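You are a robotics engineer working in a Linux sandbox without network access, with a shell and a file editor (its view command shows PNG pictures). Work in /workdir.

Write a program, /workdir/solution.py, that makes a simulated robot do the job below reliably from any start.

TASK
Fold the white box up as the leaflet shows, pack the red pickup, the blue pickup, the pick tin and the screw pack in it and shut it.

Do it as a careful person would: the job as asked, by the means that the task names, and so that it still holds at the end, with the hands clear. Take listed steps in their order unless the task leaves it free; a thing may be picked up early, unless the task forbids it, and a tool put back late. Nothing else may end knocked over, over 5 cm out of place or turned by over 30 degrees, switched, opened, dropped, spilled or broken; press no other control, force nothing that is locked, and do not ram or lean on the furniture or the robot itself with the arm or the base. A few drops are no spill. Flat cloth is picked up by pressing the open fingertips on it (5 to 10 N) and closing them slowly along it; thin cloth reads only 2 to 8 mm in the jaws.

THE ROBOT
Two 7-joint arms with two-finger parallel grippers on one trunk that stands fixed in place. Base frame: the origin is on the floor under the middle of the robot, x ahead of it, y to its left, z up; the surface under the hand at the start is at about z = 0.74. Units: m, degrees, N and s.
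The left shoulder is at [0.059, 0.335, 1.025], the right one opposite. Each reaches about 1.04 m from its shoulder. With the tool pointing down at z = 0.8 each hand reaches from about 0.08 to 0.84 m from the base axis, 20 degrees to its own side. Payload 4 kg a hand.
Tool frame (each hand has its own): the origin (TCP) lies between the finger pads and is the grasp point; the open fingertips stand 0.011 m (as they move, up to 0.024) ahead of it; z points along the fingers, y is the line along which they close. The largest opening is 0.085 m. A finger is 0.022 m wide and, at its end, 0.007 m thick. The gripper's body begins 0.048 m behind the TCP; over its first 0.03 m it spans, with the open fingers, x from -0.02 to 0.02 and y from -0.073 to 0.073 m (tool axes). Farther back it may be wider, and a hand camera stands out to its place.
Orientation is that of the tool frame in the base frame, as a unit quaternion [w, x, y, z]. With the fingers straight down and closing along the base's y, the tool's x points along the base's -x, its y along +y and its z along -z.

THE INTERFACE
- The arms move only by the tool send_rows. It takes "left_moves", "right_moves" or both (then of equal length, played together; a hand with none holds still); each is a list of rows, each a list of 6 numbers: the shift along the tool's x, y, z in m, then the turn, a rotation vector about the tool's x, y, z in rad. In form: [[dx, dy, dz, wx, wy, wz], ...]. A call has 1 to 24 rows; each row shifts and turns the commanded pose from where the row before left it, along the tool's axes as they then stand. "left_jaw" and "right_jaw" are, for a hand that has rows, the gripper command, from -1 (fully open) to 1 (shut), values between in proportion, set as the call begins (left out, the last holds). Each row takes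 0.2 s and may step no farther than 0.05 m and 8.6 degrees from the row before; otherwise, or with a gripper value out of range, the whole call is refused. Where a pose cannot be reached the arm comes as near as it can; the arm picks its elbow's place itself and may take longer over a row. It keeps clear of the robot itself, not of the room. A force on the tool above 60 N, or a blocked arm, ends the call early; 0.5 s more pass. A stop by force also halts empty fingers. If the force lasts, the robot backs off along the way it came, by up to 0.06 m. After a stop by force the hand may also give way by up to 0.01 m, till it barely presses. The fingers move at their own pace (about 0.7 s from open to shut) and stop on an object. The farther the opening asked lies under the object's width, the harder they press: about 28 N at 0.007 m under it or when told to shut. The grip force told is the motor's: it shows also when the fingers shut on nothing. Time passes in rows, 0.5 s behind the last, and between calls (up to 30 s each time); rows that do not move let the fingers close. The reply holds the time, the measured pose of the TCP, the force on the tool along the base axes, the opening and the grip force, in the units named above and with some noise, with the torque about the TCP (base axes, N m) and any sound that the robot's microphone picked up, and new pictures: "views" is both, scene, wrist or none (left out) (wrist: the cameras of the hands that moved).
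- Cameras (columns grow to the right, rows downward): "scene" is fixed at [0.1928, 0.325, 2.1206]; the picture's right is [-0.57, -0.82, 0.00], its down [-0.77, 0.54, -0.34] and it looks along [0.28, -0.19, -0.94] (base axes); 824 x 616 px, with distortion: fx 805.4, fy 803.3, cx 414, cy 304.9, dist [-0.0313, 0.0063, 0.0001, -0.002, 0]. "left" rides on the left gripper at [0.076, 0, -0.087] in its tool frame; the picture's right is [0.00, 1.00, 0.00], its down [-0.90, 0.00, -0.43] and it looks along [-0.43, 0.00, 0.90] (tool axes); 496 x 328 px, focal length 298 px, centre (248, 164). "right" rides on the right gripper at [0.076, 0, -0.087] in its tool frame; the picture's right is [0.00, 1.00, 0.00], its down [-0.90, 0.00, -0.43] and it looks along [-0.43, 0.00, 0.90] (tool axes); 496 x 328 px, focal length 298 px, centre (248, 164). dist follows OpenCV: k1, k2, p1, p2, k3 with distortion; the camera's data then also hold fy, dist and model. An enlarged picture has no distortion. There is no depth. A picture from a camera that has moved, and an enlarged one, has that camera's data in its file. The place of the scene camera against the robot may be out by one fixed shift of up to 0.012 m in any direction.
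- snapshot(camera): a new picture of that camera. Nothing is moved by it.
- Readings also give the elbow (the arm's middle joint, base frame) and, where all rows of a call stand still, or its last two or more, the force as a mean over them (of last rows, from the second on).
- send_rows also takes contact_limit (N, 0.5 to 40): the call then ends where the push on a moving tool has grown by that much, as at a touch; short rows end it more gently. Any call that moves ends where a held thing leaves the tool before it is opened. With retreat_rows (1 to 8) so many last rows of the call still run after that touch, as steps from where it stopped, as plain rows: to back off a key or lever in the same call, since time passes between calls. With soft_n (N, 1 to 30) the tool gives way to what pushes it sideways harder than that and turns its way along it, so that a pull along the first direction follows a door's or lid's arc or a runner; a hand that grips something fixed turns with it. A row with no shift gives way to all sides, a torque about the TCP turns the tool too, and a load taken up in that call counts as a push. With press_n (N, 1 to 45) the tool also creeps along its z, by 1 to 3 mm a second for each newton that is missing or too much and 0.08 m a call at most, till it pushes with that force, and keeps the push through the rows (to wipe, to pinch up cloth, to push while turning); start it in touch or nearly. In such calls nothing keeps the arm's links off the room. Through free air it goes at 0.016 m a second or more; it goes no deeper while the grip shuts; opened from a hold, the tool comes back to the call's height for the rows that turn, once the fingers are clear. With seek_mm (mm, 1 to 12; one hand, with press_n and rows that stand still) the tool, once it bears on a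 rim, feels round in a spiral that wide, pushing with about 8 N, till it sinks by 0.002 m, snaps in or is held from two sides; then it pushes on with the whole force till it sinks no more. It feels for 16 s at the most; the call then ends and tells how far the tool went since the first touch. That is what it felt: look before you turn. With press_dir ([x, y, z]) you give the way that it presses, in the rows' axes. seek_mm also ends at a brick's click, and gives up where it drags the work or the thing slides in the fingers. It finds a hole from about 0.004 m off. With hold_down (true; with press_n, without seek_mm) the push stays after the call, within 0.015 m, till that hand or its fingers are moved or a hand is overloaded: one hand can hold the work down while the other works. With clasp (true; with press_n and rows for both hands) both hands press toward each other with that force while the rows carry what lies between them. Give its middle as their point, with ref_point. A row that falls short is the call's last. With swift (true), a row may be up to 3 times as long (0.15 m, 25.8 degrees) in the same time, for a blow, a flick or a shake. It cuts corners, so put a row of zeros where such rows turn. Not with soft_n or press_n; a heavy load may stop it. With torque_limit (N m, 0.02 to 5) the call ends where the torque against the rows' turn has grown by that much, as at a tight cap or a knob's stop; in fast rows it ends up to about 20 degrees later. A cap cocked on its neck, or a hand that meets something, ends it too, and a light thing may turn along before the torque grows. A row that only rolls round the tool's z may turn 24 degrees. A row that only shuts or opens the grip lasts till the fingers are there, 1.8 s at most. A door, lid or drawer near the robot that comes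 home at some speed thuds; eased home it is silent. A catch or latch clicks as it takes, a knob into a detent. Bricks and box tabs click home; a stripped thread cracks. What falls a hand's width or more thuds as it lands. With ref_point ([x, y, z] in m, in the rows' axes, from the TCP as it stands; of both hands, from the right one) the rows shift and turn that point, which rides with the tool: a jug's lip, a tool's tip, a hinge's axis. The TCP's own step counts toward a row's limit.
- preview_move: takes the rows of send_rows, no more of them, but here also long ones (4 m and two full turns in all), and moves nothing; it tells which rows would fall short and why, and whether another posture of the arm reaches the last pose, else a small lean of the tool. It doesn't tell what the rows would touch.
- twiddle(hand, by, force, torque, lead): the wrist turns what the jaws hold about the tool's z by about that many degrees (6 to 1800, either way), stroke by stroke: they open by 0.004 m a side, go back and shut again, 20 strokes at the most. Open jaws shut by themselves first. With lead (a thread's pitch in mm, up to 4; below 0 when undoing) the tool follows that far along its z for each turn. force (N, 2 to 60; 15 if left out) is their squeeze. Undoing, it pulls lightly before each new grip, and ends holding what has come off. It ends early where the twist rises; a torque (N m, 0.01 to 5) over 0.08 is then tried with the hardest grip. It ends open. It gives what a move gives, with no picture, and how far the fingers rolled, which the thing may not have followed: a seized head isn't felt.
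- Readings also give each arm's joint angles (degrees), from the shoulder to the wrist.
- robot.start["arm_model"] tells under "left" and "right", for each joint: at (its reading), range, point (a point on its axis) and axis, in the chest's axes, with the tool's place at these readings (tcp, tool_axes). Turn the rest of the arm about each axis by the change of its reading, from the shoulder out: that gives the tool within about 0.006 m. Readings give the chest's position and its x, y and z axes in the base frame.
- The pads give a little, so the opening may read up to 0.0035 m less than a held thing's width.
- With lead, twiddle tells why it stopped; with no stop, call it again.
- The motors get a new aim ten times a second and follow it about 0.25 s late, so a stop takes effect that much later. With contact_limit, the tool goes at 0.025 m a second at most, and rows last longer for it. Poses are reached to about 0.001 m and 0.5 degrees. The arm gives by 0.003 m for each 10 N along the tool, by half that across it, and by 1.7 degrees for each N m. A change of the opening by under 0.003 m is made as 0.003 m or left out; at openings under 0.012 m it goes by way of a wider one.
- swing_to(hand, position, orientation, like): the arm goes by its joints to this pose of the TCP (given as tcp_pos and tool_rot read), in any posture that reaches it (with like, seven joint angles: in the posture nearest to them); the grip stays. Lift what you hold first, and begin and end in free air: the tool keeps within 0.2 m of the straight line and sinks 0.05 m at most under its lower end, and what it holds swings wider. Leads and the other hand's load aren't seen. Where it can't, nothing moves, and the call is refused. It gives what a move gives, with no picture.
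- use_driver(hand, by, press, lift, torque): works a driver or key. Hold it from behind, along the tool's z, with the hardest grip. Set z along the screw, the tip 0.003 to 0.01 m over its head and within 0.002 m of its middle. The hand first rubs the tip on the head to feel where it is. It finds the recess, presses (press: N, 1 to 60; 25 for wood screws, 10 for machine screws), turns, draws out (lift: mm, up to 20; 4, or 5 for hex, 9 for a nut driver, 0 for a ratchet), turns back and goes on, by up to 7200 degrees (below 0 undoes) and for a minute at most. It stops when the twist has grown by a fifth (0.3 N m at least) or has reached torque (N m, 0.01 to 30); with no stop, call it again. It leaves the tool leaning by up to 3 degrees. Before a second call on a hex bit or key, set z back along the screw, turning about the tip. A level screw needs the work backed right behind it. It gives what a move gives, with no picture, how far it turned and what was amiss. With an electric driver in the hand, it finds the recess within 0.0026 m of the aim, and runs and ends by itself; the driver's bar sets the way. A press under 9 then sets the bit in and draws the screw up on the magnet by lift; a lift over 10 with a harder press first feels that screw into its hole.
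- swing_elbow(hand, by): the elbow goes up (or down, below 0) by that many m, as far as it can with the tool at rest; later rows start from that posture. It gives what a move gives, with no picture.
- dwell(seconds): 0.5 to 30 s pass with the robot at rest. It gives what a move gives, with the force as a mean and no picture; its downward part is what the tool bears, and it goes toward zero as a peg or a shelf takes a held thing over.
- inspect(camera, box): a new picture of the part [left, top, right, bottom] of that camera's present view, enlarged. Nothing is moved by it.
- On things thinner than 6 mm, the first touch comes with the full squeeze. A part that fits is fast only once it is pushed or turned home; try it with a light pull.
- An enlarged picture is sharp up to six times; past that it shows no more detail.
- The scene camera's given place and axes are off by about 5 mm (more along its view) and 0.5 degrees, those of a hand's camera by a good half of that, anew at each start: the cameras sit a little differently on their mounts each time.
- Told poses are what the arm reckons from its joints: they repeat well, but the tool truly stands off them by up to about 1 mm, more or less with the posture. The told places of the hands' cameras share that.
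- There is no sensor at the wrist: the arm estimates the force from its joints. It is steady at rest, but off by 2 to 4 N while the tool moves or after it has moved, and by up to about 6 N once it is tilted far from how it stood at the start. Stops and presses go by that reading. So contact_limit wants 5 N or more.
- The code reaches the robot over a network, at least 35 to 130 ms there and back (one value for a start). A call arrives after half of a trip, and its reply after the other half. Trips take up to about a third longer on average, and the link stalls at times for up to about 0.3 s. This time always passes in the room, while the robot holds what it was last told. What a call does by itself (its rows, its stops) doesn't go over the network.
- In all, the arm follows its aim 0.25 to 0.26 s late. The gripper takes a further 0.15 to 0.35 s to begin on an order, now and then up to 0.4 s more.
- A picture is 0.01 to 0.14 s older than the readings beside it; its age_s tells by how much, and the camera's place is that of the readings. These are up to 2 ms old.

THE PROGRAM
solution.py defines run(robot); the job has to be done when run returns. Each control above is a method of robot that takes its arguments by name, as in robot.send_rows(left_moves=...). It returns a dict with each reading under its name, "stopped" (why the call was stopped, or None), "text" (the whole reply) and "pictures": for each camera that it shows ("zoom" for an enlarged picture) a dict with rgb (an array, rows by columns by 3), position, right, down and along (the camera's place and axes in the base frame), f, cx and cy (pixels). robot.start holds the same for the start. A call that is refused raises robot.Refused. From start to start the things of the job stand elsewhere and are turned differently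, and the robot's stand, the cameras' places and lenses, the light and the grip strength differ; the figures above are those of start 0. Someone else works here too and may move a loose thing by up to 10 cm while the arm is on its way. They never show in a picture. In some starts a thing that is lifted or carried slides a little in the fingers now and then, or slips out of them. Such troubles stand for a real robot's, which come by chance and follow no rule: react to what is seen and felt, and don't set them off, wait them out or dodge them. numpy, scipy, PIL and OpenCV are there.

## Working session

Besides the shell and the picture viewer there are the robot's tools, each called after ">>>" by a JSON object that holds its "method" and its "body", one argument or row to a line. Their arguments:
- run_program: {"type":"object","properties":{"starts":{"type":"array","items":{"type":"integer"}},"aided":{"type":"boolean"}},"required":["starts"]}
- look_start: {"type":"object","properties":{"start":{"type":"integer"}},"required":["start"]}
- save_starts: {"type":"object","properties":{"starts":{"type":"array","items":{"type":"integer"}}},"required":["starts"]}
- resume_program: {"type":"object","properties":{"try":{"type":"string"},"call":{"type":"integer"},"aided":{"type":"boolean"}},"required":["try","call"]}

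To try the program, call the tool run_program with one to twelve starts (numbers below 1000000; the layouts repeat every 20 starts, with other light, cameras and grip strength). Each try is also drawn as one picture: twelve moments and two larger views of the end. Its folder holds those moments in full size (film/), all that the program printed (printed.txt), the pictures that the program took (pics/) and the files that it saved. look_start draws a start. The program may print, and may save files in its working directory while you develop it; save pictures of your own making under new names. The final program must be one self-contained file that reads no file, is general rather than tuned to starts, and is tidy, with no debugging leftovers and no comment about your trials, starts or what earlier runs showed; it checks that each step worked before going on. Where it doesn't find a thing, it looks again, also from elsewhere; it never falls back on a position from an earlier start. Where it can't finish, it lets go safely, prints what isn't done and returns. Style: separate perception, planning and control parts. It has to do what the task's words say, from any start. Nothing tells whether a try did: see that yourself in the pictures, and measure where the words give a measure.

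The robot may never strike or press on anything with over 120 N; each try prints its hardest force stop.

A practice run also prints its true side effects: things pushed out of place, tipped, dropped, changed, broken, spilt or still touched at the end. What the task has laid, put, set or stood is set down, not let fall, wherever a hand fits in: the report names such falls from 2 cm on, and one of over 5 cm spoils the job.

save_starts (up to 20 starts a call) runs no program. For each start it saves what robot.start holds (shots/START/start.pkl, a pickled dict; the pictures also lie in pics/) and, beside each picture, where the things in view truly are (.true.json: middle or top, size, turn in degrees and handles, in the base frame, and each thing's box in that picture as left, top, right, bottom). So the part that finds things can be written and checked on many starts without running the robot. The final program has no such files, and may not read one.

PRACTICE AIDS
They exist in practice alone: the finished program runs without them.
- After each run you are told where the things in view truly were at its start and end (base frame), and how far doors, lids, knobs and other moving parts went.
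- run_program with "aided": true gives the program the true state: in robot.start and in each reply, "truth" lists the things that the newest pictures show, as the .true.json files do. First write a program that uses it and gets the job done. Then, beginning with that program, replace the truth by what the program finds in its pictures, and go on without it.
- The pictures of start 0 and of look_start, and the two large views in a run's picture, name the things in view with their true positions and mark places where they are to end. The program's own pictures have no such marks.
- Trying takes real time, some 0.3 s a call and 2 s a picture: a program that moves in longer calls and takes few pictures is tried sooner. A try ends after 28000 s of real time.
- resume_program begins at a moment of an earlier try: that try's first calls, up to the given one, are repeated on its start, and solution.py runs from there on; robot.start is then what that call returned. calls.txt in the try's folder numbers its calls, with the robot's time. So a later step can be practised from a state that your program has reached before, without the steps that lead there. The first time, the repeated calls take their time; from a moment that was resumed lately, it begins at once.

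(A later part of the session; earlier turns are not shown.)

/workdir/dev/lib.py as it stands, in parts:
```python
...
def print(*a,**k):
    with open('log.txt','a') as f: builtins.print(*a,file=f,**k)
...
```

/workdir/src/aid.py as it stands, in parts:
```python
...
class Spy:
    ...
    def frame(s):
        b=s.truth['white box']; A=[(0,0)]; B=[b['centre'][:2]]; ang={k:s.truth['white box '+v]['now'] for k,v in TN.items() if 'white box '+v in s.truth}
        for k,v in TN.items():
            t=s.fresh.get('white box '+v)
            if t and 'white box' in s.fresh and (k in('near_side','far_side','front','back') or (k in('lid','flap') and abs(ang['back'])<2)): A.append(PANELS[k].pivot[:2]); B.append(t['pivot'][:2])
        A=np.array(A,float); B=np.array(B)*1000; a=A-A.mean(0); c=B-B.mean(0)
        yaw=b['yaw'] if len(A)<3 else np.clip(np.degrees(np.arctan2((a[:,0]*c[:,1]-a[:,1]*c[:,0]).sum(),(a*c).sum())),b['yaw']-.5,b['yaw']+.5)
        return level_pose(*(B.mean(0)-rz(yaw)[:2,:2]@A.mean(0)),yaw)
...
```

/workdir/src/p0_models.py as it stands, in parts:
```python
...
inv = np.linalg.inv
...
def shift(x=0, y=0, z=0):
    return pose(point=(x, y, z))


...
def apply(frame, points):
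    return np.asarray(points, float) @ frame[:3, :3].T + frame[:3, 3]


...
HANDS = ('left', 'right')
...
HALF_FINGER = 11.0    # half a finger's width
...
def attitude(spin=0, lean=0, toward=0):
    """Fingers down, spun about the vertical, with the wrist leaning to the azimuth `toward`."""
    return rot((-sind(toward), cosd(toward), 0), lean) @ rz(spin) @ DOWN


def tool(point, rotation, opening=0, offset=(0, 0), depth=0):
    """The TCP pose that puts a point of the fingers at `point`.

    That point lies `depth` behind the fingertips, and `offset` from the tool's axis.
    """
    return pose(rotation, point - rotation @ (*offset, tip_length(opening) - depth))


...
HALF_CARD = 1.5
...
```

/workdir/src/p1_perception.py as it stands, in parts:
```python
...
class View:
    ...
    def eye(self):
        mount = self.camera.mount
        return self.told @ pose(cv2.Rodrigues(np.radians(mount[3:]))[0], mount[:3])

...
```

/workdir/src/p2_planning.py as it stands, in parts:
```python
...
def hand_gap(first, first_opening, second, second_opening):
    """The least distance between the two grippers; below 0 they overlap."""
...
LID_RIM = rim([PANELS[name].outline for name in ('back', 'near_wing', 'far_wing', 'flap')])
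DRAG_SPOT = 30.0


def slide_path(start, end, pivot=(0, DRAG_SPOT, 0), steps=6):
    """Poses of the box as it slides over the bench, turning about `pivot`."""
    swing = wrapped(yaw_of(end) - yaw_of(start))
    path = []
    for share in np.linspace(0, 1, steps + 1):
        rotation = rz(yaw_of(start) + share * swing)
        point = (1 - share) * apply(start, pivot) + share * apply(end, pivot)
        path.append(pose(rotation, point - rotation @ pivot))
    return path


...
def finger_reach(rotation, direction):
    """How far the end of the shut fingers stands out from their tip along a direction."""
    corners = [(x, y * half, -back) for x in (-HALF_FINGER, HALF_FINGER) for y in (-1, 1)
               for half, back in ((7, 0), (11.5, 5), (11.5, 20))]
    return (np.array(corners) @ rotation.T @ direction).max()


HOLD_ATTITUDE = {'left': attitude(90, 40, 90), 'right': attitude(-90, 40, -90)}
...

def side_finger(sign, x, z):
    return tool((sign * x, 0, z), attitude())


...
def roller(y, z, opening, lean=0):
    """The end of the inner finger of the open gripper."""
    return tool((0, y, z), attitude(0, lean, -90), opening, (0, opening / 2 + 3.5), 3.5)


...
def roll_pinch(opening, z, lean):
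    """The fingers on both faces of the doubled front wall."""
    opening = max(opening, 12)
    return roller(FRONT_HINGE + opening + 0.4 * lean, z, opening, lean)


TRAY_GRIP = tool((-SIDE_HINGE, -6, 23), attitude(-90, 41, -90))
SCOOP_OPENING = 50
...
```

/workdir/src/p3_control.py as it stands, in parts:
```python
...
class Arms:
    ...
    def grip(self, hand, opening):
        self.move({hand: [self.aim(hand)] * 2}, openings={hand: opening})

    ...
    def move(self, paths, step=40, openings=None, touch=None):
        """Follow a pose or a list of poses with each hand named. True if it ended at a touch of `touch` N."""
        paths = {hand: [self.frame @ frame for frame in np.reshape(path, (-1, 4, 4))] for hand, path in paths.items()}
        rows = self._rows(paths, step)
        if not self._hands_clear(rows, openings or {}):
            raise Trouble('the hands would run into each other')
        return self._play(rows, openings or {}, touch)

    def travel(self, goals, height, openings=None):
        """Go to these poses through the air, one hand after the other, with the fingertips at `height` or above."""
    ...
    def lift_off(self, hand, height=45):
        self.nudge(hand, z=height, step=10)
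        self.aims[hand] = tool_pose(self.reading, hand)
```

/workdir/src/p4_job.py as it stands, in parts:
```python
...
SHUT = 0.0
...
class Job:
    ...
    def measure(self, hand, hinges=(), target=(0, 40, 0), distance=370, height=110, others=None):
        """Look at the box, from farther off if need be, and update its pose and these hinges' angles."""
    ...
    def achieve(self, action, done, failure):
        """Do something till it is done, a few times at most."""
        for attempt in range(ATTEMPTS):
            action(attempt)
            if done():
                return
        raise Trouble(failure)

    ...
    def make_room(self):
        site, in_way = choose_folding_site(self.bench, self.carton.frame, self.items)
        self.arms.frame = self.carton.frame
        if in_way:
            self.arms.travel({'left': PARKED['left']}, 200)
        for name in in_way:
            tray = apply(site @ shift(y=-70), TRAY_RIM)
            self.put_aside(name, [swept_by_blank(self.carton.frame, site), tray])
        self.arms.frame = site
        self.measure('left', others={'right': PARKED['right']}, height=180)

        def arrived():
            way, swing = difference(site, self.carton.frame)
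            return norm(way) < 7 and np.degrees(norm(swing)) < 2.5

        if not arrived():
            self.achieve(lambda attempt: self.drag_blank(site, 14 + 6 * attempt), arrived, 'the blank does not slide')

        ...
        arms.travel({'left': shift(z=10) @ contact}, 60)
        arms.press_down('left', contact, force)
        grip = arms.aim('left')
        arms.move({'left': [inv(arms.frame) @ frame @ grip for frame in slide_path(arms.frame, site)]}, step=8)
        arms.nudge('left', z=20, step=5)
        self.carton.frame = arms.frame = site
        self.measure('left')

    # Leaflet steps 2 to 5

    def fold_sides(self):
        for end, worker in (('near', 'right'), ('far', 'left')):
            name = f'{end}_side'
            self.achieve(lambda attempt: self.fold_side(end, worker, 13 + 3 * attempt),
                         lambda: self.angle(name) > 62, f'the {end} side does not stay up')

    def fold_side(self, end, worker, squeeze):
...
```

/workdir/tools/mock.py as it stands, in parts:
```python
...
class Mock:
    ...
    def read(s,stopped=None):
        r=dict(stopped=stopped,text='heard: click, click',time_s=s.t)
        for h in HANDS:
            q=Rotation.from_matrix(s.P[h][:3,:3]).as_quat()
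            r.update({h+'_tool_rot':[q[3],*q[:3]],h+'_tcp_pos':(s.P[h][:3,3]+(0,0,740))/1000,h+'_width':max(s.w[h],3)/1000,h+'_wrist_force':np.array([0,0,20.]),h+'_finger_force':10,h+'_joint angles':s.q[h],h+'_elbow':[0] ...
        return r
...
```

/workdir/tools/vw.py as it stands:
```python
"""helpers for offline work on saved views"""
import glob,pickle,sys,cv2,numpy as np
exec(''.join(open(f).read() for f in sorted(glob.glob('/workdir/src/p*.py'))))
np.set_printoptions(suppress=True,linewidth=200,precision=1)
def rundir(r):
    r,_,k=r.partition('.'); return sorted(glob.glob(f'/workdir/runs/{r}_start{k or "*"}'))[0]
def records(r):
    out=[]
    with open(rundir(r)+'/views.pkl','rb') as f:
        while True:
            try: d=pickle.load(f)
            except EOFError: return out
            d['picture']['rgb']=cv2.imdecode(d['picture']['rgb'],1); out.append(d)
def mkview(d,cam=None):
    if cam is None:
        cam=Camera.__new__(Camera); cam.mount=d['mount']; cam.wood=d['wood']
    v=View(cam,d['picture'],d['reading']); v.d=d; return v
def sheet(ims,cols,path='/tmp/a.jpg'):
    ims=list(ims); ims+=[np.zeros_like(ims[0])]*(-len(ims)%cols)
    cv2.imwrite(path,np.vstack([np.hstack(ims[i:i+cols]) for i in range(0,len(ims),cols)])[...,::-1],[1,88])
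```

```bash
cd /workdir; sed -i 's/d=$(ls -d \/workdir\/runs\/$1_\* | head -1)/d=$(ls -d \/workdir\/runs\/${1%%.*}_start$([[ $1 == *.* ]] \&\& echo ${1##*.} || echo "*") | head -1)/' pr; ./ps 055.6 "drag|FIT|PLAN"; ./ps 055.0 "FIT|PLAN"; ./ps 055.13 "FIT|PLAN"; ./ps 055.2 . 170 | sed -n '/STEP 2/,$p' | head -105
```

```text
 PLAN choose_folding_site [386 258 0] [] from [358 238 -27] front 204 wall 696
 FIT 039_make_room moved [-0 -0 0] err [0 -0 -0] true 
42 drag_blank:1447 l [-0 29 -0] e[-0 -0 -0] F[-1 2 2] w85 
43 drag_blank:1448 l [0 30 -10] e[0 0 3] F[-2 1 7] w85 
44 drag_blank:1448 l [0 30 -10] e[0 0 6] F[-3 1 15] w85 
45 drag_blank:1448 l [0 30 -10] e[0 0 5] F[-3 1 15] w85 
46 drag_blank:1450 l [0 54 -10] e[-0 -3 5] F[-3 -3 11] w87 
47 drag_blank:1451 l [1 57 4] e[0 -0 0] F[-1 3 -2] w85 
48 drag_blank:1453 l [-0 29 110] e[-0 -1 0] F[-0 2 -2] w85 
50 drag_blank:1453 l [-20 40 236] e[-0 0 -0] F[2 5 1] w85 
 FIT 052_drag_blank moved [-11 -9 -23] err [0 -0 -0] true 
55 drag_blank:1447 l [-0 30 -0] e[-0 0 -0] F[0 3 -1] w85 
56 drag_blank:1448 l [0 29 -10] e[0 -0 4] F[-1 4 11] w85 
57 drag_blank:1448 l [0 29 -10] e[0 -1 8] F[-3 4 20] w85 
58 drag_blank:1448 l [0 29 -10] e[0 -1 7] F[-3 4 20] w85 
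59 drag_blank:1450 l [-6 37 -11] e[-0 -3 7] F[-2 -4 19] w87 
60 drag_blank:1451 l [-6 41 1] e[-0 0 -0] F[-0 4 -0] w85 
61 drag_blank:1453 l [0 29 110] e[0 -0 0] F[-0 2 -2] w85 
63 drag_blank:1453 l [-20 40 237] e[-0 0 0] F[2 4 -1] w85 
 FIT 065_drag_blank moved [-5 -5 -22] err [0 -0 -0] true 
68 drag_blank:1447 l [-0 29 -0] e[-0 -0 -1] F[-0 1 1] w85 
69 drag_blank:1448 l [-0 29 -10] e[-0 -0 5] F[-2 2 13] w85 
70 drag_blank:1448 l [-0 29 -10] e[-0 -0 11] F[-4 2 28] w85 
71 drag_blank:1448 l [-0 29 -10] e[-0 -0 10] F[-4 2 26] w85 
72 drag_blank:1450 l [-4 33 -12] e[4 -2 9] F[0 -3 19] w88 
73 drag_blank:1451 l [-8 35 -0] e[0 0 0] F[-1 1 -1] w85 
74 drag_blank:1453 l [-0 30 110] e[-0 0 0] F[-0 3 -1] w85 
76 drag_blank:1453 l [-20 39 236] e[0 -0 -0] F[2 2 1] w85 
 FIT 078_drag_blank moved [-6 -5 -22] err [0 -1 -0] true 
 PLAN choose_folding_site [526 211 0] ['blue pickup'] from [558 231 -12] front 352 wall 700
 PLAN choose_parking [624 -56 -60]
 FIT 054_make_room moved [0 0 0] err [0 -0 -0] true 
 FIT 067_drag_blank moved [0 4 -6] err [0 -0 0] true 
 FIT 080_drag_blank moved [-4 2 -6] err [0 -0 -0] true 
 FIT 093_drag_blank moved [-6 1 -6] err [0 -0 -0] true 
 PLAN choose_folding_site [510 209 0] ['pick tin', 'blue pickup'] from [521 289 28] front 304 wall 748
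 PLAN choose_parking [588 -44 -60]
 PLAN choose_parking [360 -20 -111]
 FIT 067_make_room moved [0 -1 -0] err [0 -2 0] true 
 FIT 080_drag_blank moved [12 19 13] err [1 -1 -0] true 
 FIT 093_drag_blank moved [9 8 9] err [1 -1 -0] true 
 FIT 106_drag_blank moved [7 5 9] err [1 -1 -0] true 
STEP 2 fold the sides up call 53 t=81 real=46
56 fold_side:1467 l [37 21 17] e[-0 -0 -0] F[1 -0 0] w0 
57 fold_side:1467 r [-151 0 8] e[0 0 0] F[0 -0 -2] w0 
58 fold_side:1468 r [-151 -0 0] e[0 -0 0] F[-0 -1 -1] w0 STOP row 7 (right hand): changed by as much as was asked; the commanded p
59 fold_side:1470 l [37 21 9] e[-0 -0 8] F[-2 -1 15] w0 
60 fold_side:1470 l [37 21 8] e[-0 -0 18] F[-7 2 37] w0 
61 fold_side:1470 l [37 21 8] e[-0 -0 18] F[-6 2 35] w0 
62 fold_side:1473 r [-144 -0 0] e[-12 -1 0] F[-14 -5 1] w0 | l [37 21 9] e[8 -0 18] F[6 -1 31] w0 
63 fold_side:1476 r [-137 -0 22] e[-15 -0 -0] F[-18 -6 4] w0 ns=28
64 fold_side:1477 r [-150 -1 1] e[-1 -1 -0] F[0 -3 0] w0 | l [39 21 8] e[1 -0 18] F[-5 3 34] w0 ns=10
65 fold_side:1479 r [-134 -0 21] e[-8 -0 -1] F[-8 -2 -1] w0 ns=33
66 fold_side:1480 r [-69 1 27] e[-2 1 5] F[-4 -1 5] w0 ns=135
68 fold_side:1482 r [-118 -0 69] e[-0 -1 -0] F[2 -0 0] w0 ns=79
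69 fold_side:1483 l [37 21 36] e[-0 -0 1] F[-1 -1 1] w0 
70 fold_side:1485 r [-35 -149 109] e[-1 0 -0] F[-0 0 0] w0 
71 fold_side:1485 l [38 22 110] e[1 1 0] F[1 2 3] w0 
74 fold_side:1485 l [-20 40 237] e[0 0 0] F[0 1 1] w85 
 FIT 076_fold_side moved [2 -0 -0] ns=79 fs=-1 err [-0 -0 -0] true ns=79
81 fold_side:1467 l [151 0 7] e[-1 0 -0] F[-0 -1 2] w0 
82 fold_side:1467 r [-38 -21 16] e[-1 0 -1] F[0 -2 1] w0 
83 fold_side:1468 l [151 -0 -0] e[-0 -0 0] F[0 1 3] w0 STOP row 7 (left hand): changed by as much as was asked; the commanded po
84 fold_side:1470 r [-38 -21 9] e[-0 0 8] F[-3 -2 15] w0 
85 fold_side:1470 r [-38 -21 9] e[-0 1 20] F[-7 -10 37] w0 
86 fold_side:1470 r [-38 -21 9] e[-0 1 19] F[-7 -9 35] w0 
87 fold_side:1473 l [145 1 4] e[13 1 6] F[19 0 -0] w0 | r [-38 -21 9] e[-8 1 19] F[-15 -12 38] w0 fs=6
88 fold_side:1476 l [134 1 30] e[11 2 9] F[14 3 5] w0 fs=40
89 fold_side:1477 l [151 -0 1] e[0 -0 0] F[2 -1 1] w0 | r [-38 -20 9] e[-0 1 19] F[-7 -8 34] w0 fs=17
90 fold_side:1479 l [129 -0 24] e[3 -0 2] F[7 -1 -2] w0 fs=50
91 fold_side:1480 l [71 -0 27] e[4 -0 5] F[6 1 7] w0 fs=136
93 fold_side:1482 l [118 -0 69] e[-0 -0 -0] F[-0 0 2] w0 fs=80
94 fold_side:1483 r [-38 -22 35] e[-0 -0 0] F[1 1 -1] w0 
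95 fold_side:1485 l [117 0 109] e[-0 0 -0] F[0 0 1] w0 
100 fold_side:1485 l [-20 40 237] e[0 0 0] F[0 2 1] w85 
101 fold_side:1485 r [-34 -149 109] e[0 0 -0] F[-0 -0 -1] w0 
 FIT 103_fold_side moved [-0 1 0] ns=79 fs=79 err [-0 -0 -0] true ns=79 fs=80
STEP 3 fold the front ears in call 103 t=214 real=148
106 fold_front_ears:1491 l [0 49 17] e[0 -0 0] F[1 1 2] w0 
107 fold_front_ears:1492 l [0 49 9] e[0 -0 6] F[-3 0 13] w0 
108 fold_front_ears:1492 l [0 49 9] e[0 -0 15] F[-7 2 32] w0 
109 fold_front_ears:1492 l [0 49 8] e[0 -0 14] F[-6 2 30] w0 
110 fold_ear:1508 r [-110 -110 25] e[1 1 1] F[1 -0 -0] w0 
111 fold_ear:1509 r [-51 -52 34] e[2 1 0] F[0 -1 2] w0 nfe=136
113 fold_ear:1512 r [-59 -102 72] e[1 1 0] F[-1 1 -1] w0 ns=74 nfe=78
114 fold_ear:1508 r [117 -109 23] e[0 1 -1] F[-1 -0 0] w0 
115 fold_ear:1509 r [54 -50 33] e[-0 1 -0] F[-1 0 -0] w0 ffe=136
117 fold_ear:1512 r [62 -103 72] e[0 1 0] F[0 -0 0] w0 fs=76 ffe=78
118 action:1500 r [1 -60 197] e[1 1 -0] F[-2 -0 -2] w85 
 FIT 120_action moved [2 -0 -0] nfe=79 ffe=79 ns=73 fs=76 err [-0 -0 -0] true ns=74 fs=76 nfe=78 ffe=78
STEP 4 raise the front wall and lock the inner wall call 120 t=268 real=201
121 raise_front:1524 r [1 -192 6] e[1 1 -1] F[1 -1 -1] w0 
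122 raise_front:1525 r [1 -192 0] e[1 1 0] F[-0 -0 1] w0 STOP row 6 (right hand): changed by as much as was asked; the commanded p
123 raise_front:1527 l [0 50 9] e[1 1 6] F[-2 3 17] w0 
124 raise_front:1527 l [1 50 9] e[1 1 12] F[-4 4 28] w0 
125 raise_front:1527 l [1 50 9] e[1 0 13] F[-4 4 30] w0 
126 raise_front:1529 r [1 -188 0] e[1 -9 0] F[-2 -14 4] w0 
128 raise_front:1531 r [1 -155 50] e[1 -2 4] F[-1 -7 7] w0 top=53 in=18
129 raise_front:1532 r [0 -197 8] e[1 1 0] F[1 -0 -0] w0 top=25 in=5
130 raise_front:1533 r [0 -166 8] e[1 1 -0] F[-0 0 0] w0 
132 raise_front:1534 r [0 -61 78] e[0 1 1] F[1 -2 1] w0 nfe=89 ffe=88 fr=80 top=46 in=13
134 raise_front:1536 r [1 -183 75] e[1 1 0] F[0 -1 -1] w0 nfe=78 fr=44 top=26 in=7
135 raise_front:1538 r [0 -80 207] e[1 0 0] F[-1 -1 -2] w85 ffe=78
 FIT 137_raise_front moved [2 -0 -0] fr=45 top=25 err [-0 0 -0] true ns=74 fs=75 nfe=78 ffe=78 fr=44 in=7
138 roll_inner_wall:1542 r [0 -180 62] e[0 1 -1] F[-1 1 1] w46 
139 roll_inner_wall:1544 r [0 -102 77] e[0 2 0] F[-1 -1 -1] w46 nfe=83 ffe=83 fr=71 top=34
141 roll_inner_wall:1545 r [0 -65 29] e[1 3 3] F[1 1 2] w47 ns=86 fs=86 nfe=91 ffe=91 fr=89 top=61 in=66
142 roll_inner_wall:1548 r [0 -62 25] e[1 1 3] F[-1 0 3] w37 in=74
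143 roll_inner_wall:1548 r [1 -68 23] e[1 2 3] F[-1 0 5] w28 in=90
144 roll_inner_wall:1548 r [1 -72 22] e[1 1 3] F[1 -0 3] w23 g3 in=101
145 roll_inner_wall:1548 r [0 -73 21] e[1 1 1] F[1 0 2] w19 in=107
146 roll_inner_wall:1548 r [0 -74 21] e[1 1 -0] F[1 1 -3] w14 in=114
147 roll_inner_wall:1548 r [0 -74 22] e[1 1 0] F[1 -3 -1] w10 g26 in=120
148 roll_inner_wall:1548 r [0 -74 22] e[1 -0 0] F[-0 -3 0] w9 g26 
149 roll_inner_wall:1553 r [0 -74 22] e[1 -0 11] F[-5 -8 17] w9 g26 
150 roll_inner_wall:1553 r [0 -74 22] e[1 -0 17] F[-6 -10 26] w9 g26 
151 roll_inner_wall:1553 r [0 -74 21] e[1 0 23] F[-9 -14 35] w9 g26 
152 roll_inner_wall:1553 r [2 -74 16] e[2 -0 23] F[-9 -12 35] w9 g26 
153 roll_inner_wall:1554 r [2 -74 16] e[2 -0 0] F[1 -2 -0] w9 g25 
154 roll_inner_wall:1555 r [-0 -72 17] e[-0 2 1] F[-2 1 1] w40 top=50 in=101
155 roll_inner_wall:1556 r [0 -71 75] e[1 1 0] F[-0 -1 -2] w40 ns=79 fs=80 nfe=79 ffe=79 fr=51 top=35 in=70
156 roll_inner_wall:1558 r [0 -60 197] e[1 1 0] F[-1 -1 -1] w85 
 FIT 158_roll_inner_wall moved [0 1 -0] fr=45 err [-0 2 0] true ns=79 fs=80 nfe=79 ffe=79 fr=51 in=70
159 roll_inner_wall:1542 r [1 -180 63] e[1 1 -0] F[0 2 -1] w46 
160 roll_inner_wall:1544 r [1 -103 78] e[1 1 1] F[-1 -2 -0] w46 
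162 roll_inner_wall:1545 r [0 -67 30] e[1 2 4] F[-1 -3 4] w52 ns=82 fs=82 nfe=106 ffe=105 fr=71
163 roll_inner_wall:1548 r [0 -62 27] e[1 2 5] F[-1 -1 6] w42 g4 in=73
164 roll_inner_wall:1548 r [1 -67 23] e[1 2 3] F[-1 -1 4] w36 g4 ns=89 fs=89 nfe=94 ffe=93 fr=63 top=39 in=81
165 roll_inner_wall:1548 r [1 -71 24] e[1 3 5] F[-1 1 5] w34 g8 nfe=90 ffe=88 fr=60
166 roll_inner_wall:1548 r [0 -71 24] e[1 4 4] F[0 1 3] w34 g8 
167 roll_inner_wall:1548 r [0 -72 24] e[1 3 3] F[0 2 2] w34 g8 nfe=87 fr=56
168 roll_inner_wall:1548 r [1 -73 25] e[1 2 3] F[-0 2 2] w34 g7 
169 roll_inner_wall:1548 r [1 -71 25] e[1 2 3] F[-1 1 4] w34 g7 
170 roll_inner_wall:1548 r [1 -73 25] e[0 0 0] F[-1 -1 1] w34 g7 STOP row 4 (right hand): the held thing left the tool; the commanded pose nfe=91 ffe=91
171 roll_inner_wall:1548 r [1 -72 24] e[1 3 4] F[0 2 5] w34 g6 
172 roll_inner_wall:1548 r [1 -73 24] e[1 3 3] F[-2 3 2] w34 g7 nfe=88 ffe=88
173 roll_inner_wall:1548 r [0 -72 24] e[1 3 2] F[-2 2 2] w34 g7 in=84
174 roll_inner_wall:1548 r [0 -71 24] e[1 2 3] F[-0 2 1] w34 g6 
176 roll_inner_wall:1548 r [1 -73 24] e[1 1 5] F[-1 -1 6] w34 g8 nfe=93 ffe=93
177 roll_inner_wall:1548 r [1 -72 23] e[1 3 3] F[2 0 4] w34 g7 
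178 roll_inner_wall:1548 r [0 -73 23] e[1 2 2] F[-0 -0 1] w34 g7 nfe=89 ffe=89
179 roll_inner_wall:1548 r [1 -73 23] e[0 0 0] F[0 0 -1] w34 g7 STOP row 3 (right hand): the held thing left the tool; the commanded pose 
180 roll_inner_wall:1548 r [0 -73 23] e[0 0 2] F[1 2 2] w34 g7 
181 roll_inner_wall:1554 r [0 -74 23] e[0 -0 1] F[-0 0 2] w34 g7 fr=53
182 roll_inner_wall:1555 r [0 -73 25] e[0 0 2] F[-0 1 4] w47 nfe=86 fr=49
183 roll_inner_wall:1556 r [-0 -73 74] e[-0 -1 -0] F[0 -0 -3] w40 ns=79 fs=80 nfe=78 ffe=78 top=35 in=70
184 roll_inner_wall:1558 r [0 -61 196] e[0 -1 -1] F[1 1 -1] w85 
```

```bash
cd /workdir; ./ps 053 "raise_front|roll_inner" 150 | cut -d' ' -f1,3- | head -32; echo; ./ps 051 . 150 | head -40; cat dev/x1.py
```

```text
122 r [-0 -192 6] e[-1 1 -0] F[-1 0 -1] w0 ns=75 fs=75 nfe=79 ffe=79
123 r [0 -192 0] e[0 0 0] F[-1 -1 -0] w0 STOP row 7 (right hand): changed by as much as was asked; the commanded p
124 l [0 50 9] e[1 1 6] F[-4 3 15] w0 
125 l [0 50 9] e[0 1 13] F[-6 5 30] w0 
126 l [0 50 9] e[0 0 13] F[-6 5 30] w0 
127 r [0 -189 0] e[0 -10 0] F[-3 -15 3] w0 
129 r [0 -155 50] e[1 -3 4] F[-2 -7 6] w0 top=57 in=14
130 r [-0 -198 8] e[-0 0 0] F[0 1 1] w0 top=28 in=-0
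131 r [0 -166 8] e[0 1 -0] F[-0 -1 0] w0 top=31
133 r [0 -62 77] e[0 0 1] F[1 -2 -2] w0 nfe=90 ffe=90 fr=80 top=50 in=8
135 r [-0 -184 75] e[-0 1 0] F[0 1 1] w0 nfe=79 fr=44 top=29 in=2
136 r [0 -80 206] e[0 1 -0] F[-1 -0 -2] w85 ffe=79
 138_raise_front [508 150 -2] moved [2 -0 -0] fr=44 top=26 ns=74 nfe=79 fs=74 ffe=79
139 r [-0 -180 63] e[-1 1 -0] F[0 -1 -1] w46 
140 r [-0 -103 77] e[-0 1 0] F[-1 -1 1] w46 nfe=84 ffe=84 fr=72 top=37
142 r [0 -66 29] e[0 2 3] F[2 -0 2] w46 ns=90 fs=90 nfe=92 ffe=92 fr=90 top=93 in=32
143 r [-0 -62 25] e[-0 2 2] F[1 -0 4] w36 top=97 in=35
144 r [-0 -67 23] e[-0 2 3] F[-0 0 4] w29 g4 nfe=90 ffe=90 in=51
145 r [-0 -71 22] e[-0 3 3] F[1 2 4] w26 g10 in=62
146 r [-0 -71 22] e[-0 4 2] F[-0 3 1] w22 g11 top=85 in=76
147 r [-0 -72 23] e[-0 4 1] F[-0 3 -0] w17 g9 top=75 in=93
148 r [-0 -74 23] e[-0 1 1] F[0 -2 2] w10 g26 top=70 in=110
149 r [-0 -74 23] e[-0 -0 2] F[-0 -3 3] w9 g26 
150 r [-0 -74 23] e[-0 0 13] F[-4 -7 20] w9 g26 
151 r [-0 -73 23] e[-0 0 18] F[-6 -9 29] w10 g26 top=74 in=107
152 r [0 -73 19] e[1 0 21] F[-5 -9 33] w10 g26 heard: click, click top=81 in=100
153 r [0 -74 19] e[1 -0 0] F[1 -2 -0] w10 g26 
154 r [-0 -73 19] e[-0 1 0] F[1 -1 -1] w40 
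155 r [-0 -72 75] e[-0 1 0] F[-2 0 -2] w40 
156 r [-0 -60 196] e[-0 1 -1] F[0 1 -2] w85 
 158_roll_inner_wall [508 149 -2] moved [0 -0 -0] fr=90 top=80 in=99 ns=89 nfe=90 fs=89 ffe=90

STEP 4 raise the front wall and lock the inner wall call 140 t=310 real=0
141 r [-0 -84 76] e[-0 1 -0] F[-0 -3 1] w46 ns=74 fs=74 nfe=89 ffe=89 fr=83 top=39 in=4
142 r [-0 -69 75] e[-0 1 0] F[1 -1 -1] w46 nfe=102 ffe=102 fr=92
143 r [-0 -60 67] e[-0 1 1] F[1 -1 2] w46 ns=77 fs=77 nfe=109 ffe=108 top=50 in=9
144 r [0 -54 60] e[0 2 4] F[-0 -1 4] w47 ns=80 fs=80 nfe=112 ffe=112 top=58 in=14
145 r [-0 -52 54] e[-0 4 6] F[-0 0 7] w48 in=20
146 r [-0 -53 46] e[-0 4 7] F[-0 -0 8] w48 ns=86 fs=86 top=64 in=28
147 r [0 -58 36] e[0 1 -0] F[0 -1 2] w46 STOP row 2 (right hand): the held thing left the tool; the commanded pose nfe=95 ffe=95 top=74 in=38
148 r [0 -64 26] e[0 2 0] F[-0 1 0] w46 ns=89 fs=89 top=86 in=41
149 r [-0 -62 22] e[-0 1 -0] F[0 -0 0] w36 nfe=91 ffe=91 fr=89 top=96
150 r [-0 -68 22] e[-0 1 2] F[-1 -0 5] w30 in=52
151 r [-0 -71 21] e[-0 3 2] F[-2 -0 6] w26 g10 top=93 in=65
152 r [-0 -72 21] e[-0 3 1] F[2 2 5] w22 g9 top=83 in=79
153 r [0 -73 22] e[0 2 1] F[1 2 5] w17 g8 top=74 in=94
154 r [0 -75 22] e[0 -0 -0] F[0 -2 5] w10 g18 in=109
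155 r [0 -75 21] e[0 -1 -0] F[2 -3 4] w9 g17 
156 r [0 -74 21] e[1 -1 10] F[-2 -7 21] w10 g17 in=104
157 r [1 -74 17] e[1 -1 13] F[-4 -8 24] w9 g19 heard: click, click top=80 in=101
158 r [2 -74 11] e[2 -1 13] F[-3 -9 23] w9 g17 
159 r [1 -75 11] e[1 -1 13] F[-0 -1 -1] w40 
160 r [0 -72 73] e[0 0 -2] F[1 -1 -2] w40 
END call 160 t=339 real=38 ns=89 fs=89 nfe=90 ffe=90 fr=90 top=80 in=99
DY=-11
def experiment(self):
    arms=self.arms
    for k,p in enumerate(roll_path()[3:]):
        arms.move({'right': shift(y=DY*min(1,(k+1)/2,(8-k)/3))@p}, step=4)
    for w,z,l in ((36,26,-4),(28,22,-8),(22,20,-12)):
        arms.move({'right': [roller(FRONT_HINGE+w+0.4*l,z,w,l)]*3}, step=4, openings={'right':w})
    for w,z,l in ((18,22,-9),(14,24,-6),(0,25,-3),(0,25,0)):
        v=max(w,12)
        arms.move({'right': [roller(FRONT_HINGE+v+0.4*min(l,0),z,v,l)]*3}, step=4, openings={'right':w})
    for z in (14,8,2):
        arms.move({'right': roller(FRONT_HINGE+12,z,12,0)}, step=3)
    arms.grip('right',40)
    arms.move({'right': tool((0, -73, 75), attitude())}, step=20)
```

```bash
cd /workdir; cat > /tmp/t.py <<'E'
exec(open('/workdir/tools/vw.py').read())
for xr in (0,-25):
  for zr in (22,12):
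    R=shift(x=xr)@roll_pinch(0,zr,0)
    print(xr,zr,[(x,l,t,round(hand_gap(tool((x,-74,51),attitude(90,l,t),offset=(-11,0)),0,R,9))) for x in (60,72) for l,t in ((40,90),(40,70),(30,60))])
print(tool((0,0,0),attitude(90,40,90))[:3,:3])
E
python3 /tmp/t.py
```

```text
0 22 [(60, 40, 90, -13), (60, 40, 70, -7), (60, 30, 60, -11), (72, 40, 90, -7), (72, 40, 70, -2), (72, 30, 60, -5)]
0 12 [(60, 40, 90, -9), (60, 40, 70, -9), (60, 30, 60, -13), (72, 40, 90, -7), (72, 40, 70, -3), (72, 30, 60, -5)]
-25 22 [(60, 40, 90, -3), (60, 40, 70, 10), (60, 30, 60, -4), (72, 40, 90, 2), (72, 40, 70, 12), (72, 30, 60, 4)]
-25 12 [(60, 40, 90, -7), (60, 40, 70, 9), (60, 30, 60, -4), (72, 40, 90, 2), (72, 40, 70, 12), (72, 30, 60, 3)]
[[-0.  -1.  -0. ]
 [-0.8  0.  -0.6]
 [ 0.6 -0.  -0.8]]
```

```bash
cd /workdir; cat > /tmp/t.py <<'E'
exec(open('/workdir/tools/vw.py').read())
for xr in (0,-20):
    out=[]
    for x in (62,70):
      for s in (90,120,150,180,270):
        for l,t in ((30,90),(40,90),(45,90),(35,70)):
            P=tool((x,-70,56),attitude(s,l,t))
            out.append((round(min(hand_gap(P,0,shift(x=xr)@roll_pinch(0,zr,0),9) for zr in(24,12))),x,s,l,t))
    print(xr,sorted(out)[::-1][:14])
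E
python3 /tmp/t.py
```

```text
0 [(13, 70, 180, 35, 70), (5, 62, 180, 35, 70), (0, 70, 180, 45, 90), (0, 62, 180, 45, 90), (-4, 70, 180, 40, 90), (-4, 70, 180, 30, 90), (-5, 70, 270, 35, 70), (-5, 70, 150, 35, 70), (-5, 70, 90, 35, 70), (-5, 62, 270, 35, 70), (-5, 62, 90, 35, 70), (-6, 70, 120, 35, 70), (-7, 70, 120, 45, 90), (-8, 70, 150, 45, 90)]
-20 [(29, 70, 180, 35, 70), (24, 62, 180, 35, 70), (16, 70, 180, 45, 90), (16, 70, 180, 40, 90), (11, 70, 270, 35, 70), (11, 70, 180, 30, 90), (11, 70, 90, 35, 70), (10, 70, 270, 45, 90), (10, 70, 90, 45, 90), (8, 70, 150, 45, 90), (8, 62, 180, 45, 90), (8, 62, 180, 40, 90), (8, 62, 180, 30, 90), (6, 70, 150, 35, 70)]
```

```bash
cd /workdir && python3 - <<'E'
p='src/p2_planning.py'; s=open(p).read()
s=s.replace("DRAG_SPOT = 30.0\n","")
s=s.replace("def slide_path(start, end, pivot=(0, DRAG_SPOT, 0), steps=6):","def slide_path(start, end, pivot=(0, 60, 0), steps=6):")
s=s.replace('''def side_finger(''','''DRAGGERS = {'left': ((0, 250, 0), attitude(90, 8, -150)), 'right': ((0, -100, 0), HOLD_ATTITUDE['right'])}


def drag_pose(hand, blank, above):
    """Shut fingers over one end of the flat blank, in the bench frame."""
    spot, rotation = DRAGGERS[hand]
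    return tool(apply(blank, spot) + (0, 0, 2 * HALF_CARD + finger_reach(rotation, (0, 0, -1)) + above), rotation)


def side_finger(''',1)
s=s.replace("return tool((0, y, z), attitude(0, lean, -90), opening, (0, opening / 2 + 3.5), 3.5)","return tool((-20, y, z), attitude(0, lean, -90), opening, (0, opening / 2 + 3.5), 3.5)")
s=s.replace('''TRAY_GRIP = ''','''def ridge_presser(z):
    """The lowest corner of the left hand's shut fingers on top of the doubled wall, beside the right hand."""
    return tool((66, -74, z), attitude(180, 35, 70), offset=(HALF_FINGER, -7))


TRAY_GRIP = ''',1)
open(p,'w').write(s)
p='src/p4_job.py'; s=open(p).read()
old=s[s.index("            self.achieve(lambda attempt: self.drag_blank"):s.index("    # Leaflet steps 2 to 5")]
new='''            self.achieve(lambda attempt: self.drag_blank(site, 5 + 2 * attempt), arrived, 'the blank does not slide')

    def drag_blank(self, site, depth):
        """Press on both ends of the blank and slide it."""
        arms, start = self.arms, self.carton.frame
        arms.frame = np.eye(4)
        arms.travel({hand: drag_pose(hand, start, 10) for hand in HANDS}, 90, dict.fromkeys(HANDS, SHUT))
        arms.move({hand: drag_pose(hand, start, -depth) for hand in HANDS}, step=4)
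        arms.move({hand: [drag_pose(hand, frame, -depth) for frame in slide_path(start, site)] for hand in HANDS}, step=8)
        arms.move({hand: drag_pose(hand, site, 15) for hand in HANDS}, step=5)
        self.carton.frame = arms.frame = site
        self.measure('left', others={'right': shift(z=100) @ inv(site) @ drag_pose('right', site, 0)})

'''
s=s.replace(old,new)
open(p,'w').write(s)
E
cat > dev/x1.py <<'E'
def experiment(self):
    arms=self.arms; X=shift(x=20)
    arms.move({'right': X@roll_pinch(SHUT, 14, 0)}, step=3)
    arms.lift_off('left')
    P=lambda z: shift(x=12)@ridge_presser(z)
    arms.move({'left':[shift(y=80)@P(80),P(66)]},step=25)
    for z in (52,47,42,38,34):
        arms.move({'left':P(z)},step=3)
        if arms.clicks: break
    arms.move({'left':P(70),'right': X@roll_pinch(SHUT, 22, 0)},step=6)
    arms.grip('right',40)
    arms.move({'left':shift(y=80)@P(80),'right': tool((0, -73, 75), attitude())}, step=20)
E
./mk at=055.2:148 exp=dev/x1.py last=4
```

```text
resume 055_start2 call 148
```

>>> {"method": "resume_program", "body": {
  "try": "055_start2",
  "call": 148,
  "aided": true
}}

```text
start 2: the program ran to its end; ended at 347 s after 11 calls; force stops 0; side effects: none; picture: runs/056_start2/film.png
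truly, at the start (base frame, m): white box middle [0.504, 0.146, 0.741], turned -2.0 degrees; red pickup middle [0.416, -0.113, 0.75], turned 70.0 degrees; white box inside top [0.504, 0.147, 0.743], turned -2.0 degrees; blue pickup middle [0.518, -0.115, 0.75], turned 83.0 degrees; pick tin middle [0.604, -0.086, 0.749], turned -160.0 degrees; screw pack middle [0.676, -0.196, 0.749], turned 71.0 degrees; cream dome knob middle [0.51, -0.275, 0.749], turned 90.0 degrees; white box back wall middle [0.508, 0.246, 0.741], turned to -0.0 degrees (shut 90.0, open 0.0); control pot middle [0.489, -0.341, 0.756], turned -82.0 degrees; cream dome knob middle [0.58, -0.275, 0.749], turned 90.0 degrees; white box left back ear middle [0.397, 0.25, 0.741], turned to 0.0 degrees (shut 90.0, open 0.0); control pot middle [0.559, -0.338, 0.756], turned -102.0 degrees; white box lid middle [0.512, 0.342, 0.741], turned to 0.0 degrees (shut 90.0, open 0.0); white box left lid wing middle [0.412, 0.349, 0.741], turned to 0.0 degrees (shut 90.0, open 0.0); white box left side middle [0.393, 0.15, 0.741], turned to 0.0 degrees (shut 90.0, open 0.0); white box right back ear middle [0.618, 0.241, 0.741], turned to 0.0 degrees (shut 90.0, open 0.0)
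truly, at the end (base frame, m): white box middle [0.509, 0.148, 0.742], turned -2.0 degrees; red pickup middle [0.416, -0.113, 0.75], turned 70.0 degrees; white box inside top [0.509, 0.15, 0.743], turned -2.0 degrees; blue pickup middle [0.518, -0.116, 0.75], turned 83.0 degrees; pick tin middle [0.604, -0.086, 0.749], turned -160.0 degrees; screw pack middle [0.676, -0.196, 0.749], turned 71.0 degrees; white box inner wall middle [0.506, 0.063, 0.795], turned to 70.9 degrees (shut 90.0, open 0.0); white box wall top middle [0.505, 0.041, 0.782], turned to 34.9 degrees (shut 90.0, open 0.0); white box front wall middle [0.506, 0.056, 0.76], turned to 51.2 degrees (shut 90.0, open 0.0); white box right side middle [0.6, 0.145, 0.765], turned to 79.9 degrees (shut 90.0, open 0.0); white box left front ear middle [0.443, 0.071, 0.771], turned to 78.7 degrees (shut 90.0, open 0.0); white box right front ear middle [0.569, 0.067, 0.77], turned to 79.3 degrees (shut 90.0, open 0.0); white box right back ear middle [0.604, 0.245, 0.765], turned to -0.8 degrees (shut 90.0, open 0.0); white box left side middle [0.418, 0.151, 0.765], turned to 79.1 degrees (shut 90.0, open 0.0); white box back wall middle [0.513, 0.249, 0.742], turned to 0.1 degrees (shut 90.0, open 0.0); white box left back ear middle [0.421, 0.251, 0.765], turned to -1.0 degrees (shut 90.0, open 0.0)
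truly, parts that move: white box back wall turns from 90 (shut) to 0 (open) degrees: -0 at the start, -0.1 to 0.3 on the way, 0.1 at the end; white box left back ear turns from 90 (shut) to 0 (open) degrees: 0 at the start, -3.3 to 0 on the way, -1 at the end; white box lid turns from 90 (shut) to 0 (open) degrees: 0 at the start, 0 to 0 on the way, -0 at the end; white box left lid wing turns from 90 (shut) to 0 (open) degrees: 0 at the start, 0 to 0 on the way, 0 at the end; white box left side turns from 90 (shut) to 0 (open) degrees: 0 at the start, 0 to 136.1 on the way, 79.1 at the end; white box right back ear turns from 90 (shut) to 0 (open) degrees: 0 at the start, -5.9 to 0 on the way, -0.8 at the end; white box inner wall turns from 90 (shut) to 0 (open) degrees: 0 at the start, 0 to 119.7 on the way, 70.9 at the end; white box wall top turns from 90 (shut) to 0 (open) degrees: -0 at the start, -0 to 63.5 on the way, 34.9 at the end
DONE
```

```bash
cd /workdir; ./ps last
```

```text
STEP 4 raise the front wall and lock the inner wall call 148 t=330 real=0
149 r [0 -74 21] e[1 -0 11] F[-5 -8 17] w9 g26 ns=88 fs=88 nfe=90 ffe=90 fr=90 top=60 in=120
150 l [-3 49 40] e[-1 -1 -1] F[0 -1 1] w0 
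151 l [68 -78 71] e[0 0 -1] F[-1 -1 2] w0 
152 l [67 -78 57] e[0 0 -0] F[-1 1 2] w0 
153 l [67 -79 54] e[-0 -0 1] F[-1 1 3] w0 
154 l [67 -79 54] e[-0 -0 6] F[-3 2 12] w0 
155 l [67 -79 54] e[-0 -0 10] F[-7 3 18] w0 
156 l [67 -79 54] e[-0 -0 14] F[-9 4 25] w0 
157 l [68 -79 75] e[0 0 0] F[-1 -2 1] w0 | r [2 -71 21] e[2 2 3] F[0 -1 4] w9 g26 
158 r [0 -73 19] e[1 1 0] F[-1 1 2] w40 fr=87 top=49 in=98
159 l [68 0 86] e[0 0 0] F[-1 -2 1] w0 | r [0 -72 75] e[1 1 1] F[1 -0 -1] w40 ns=79 fs=80 nfe=79 ffe=79 fr=51 top=35 in=71
END call 159 t=347 real=23 ns=79 fs=80 nfe=79 ffe=79 fr=51 top=35 in=71
```

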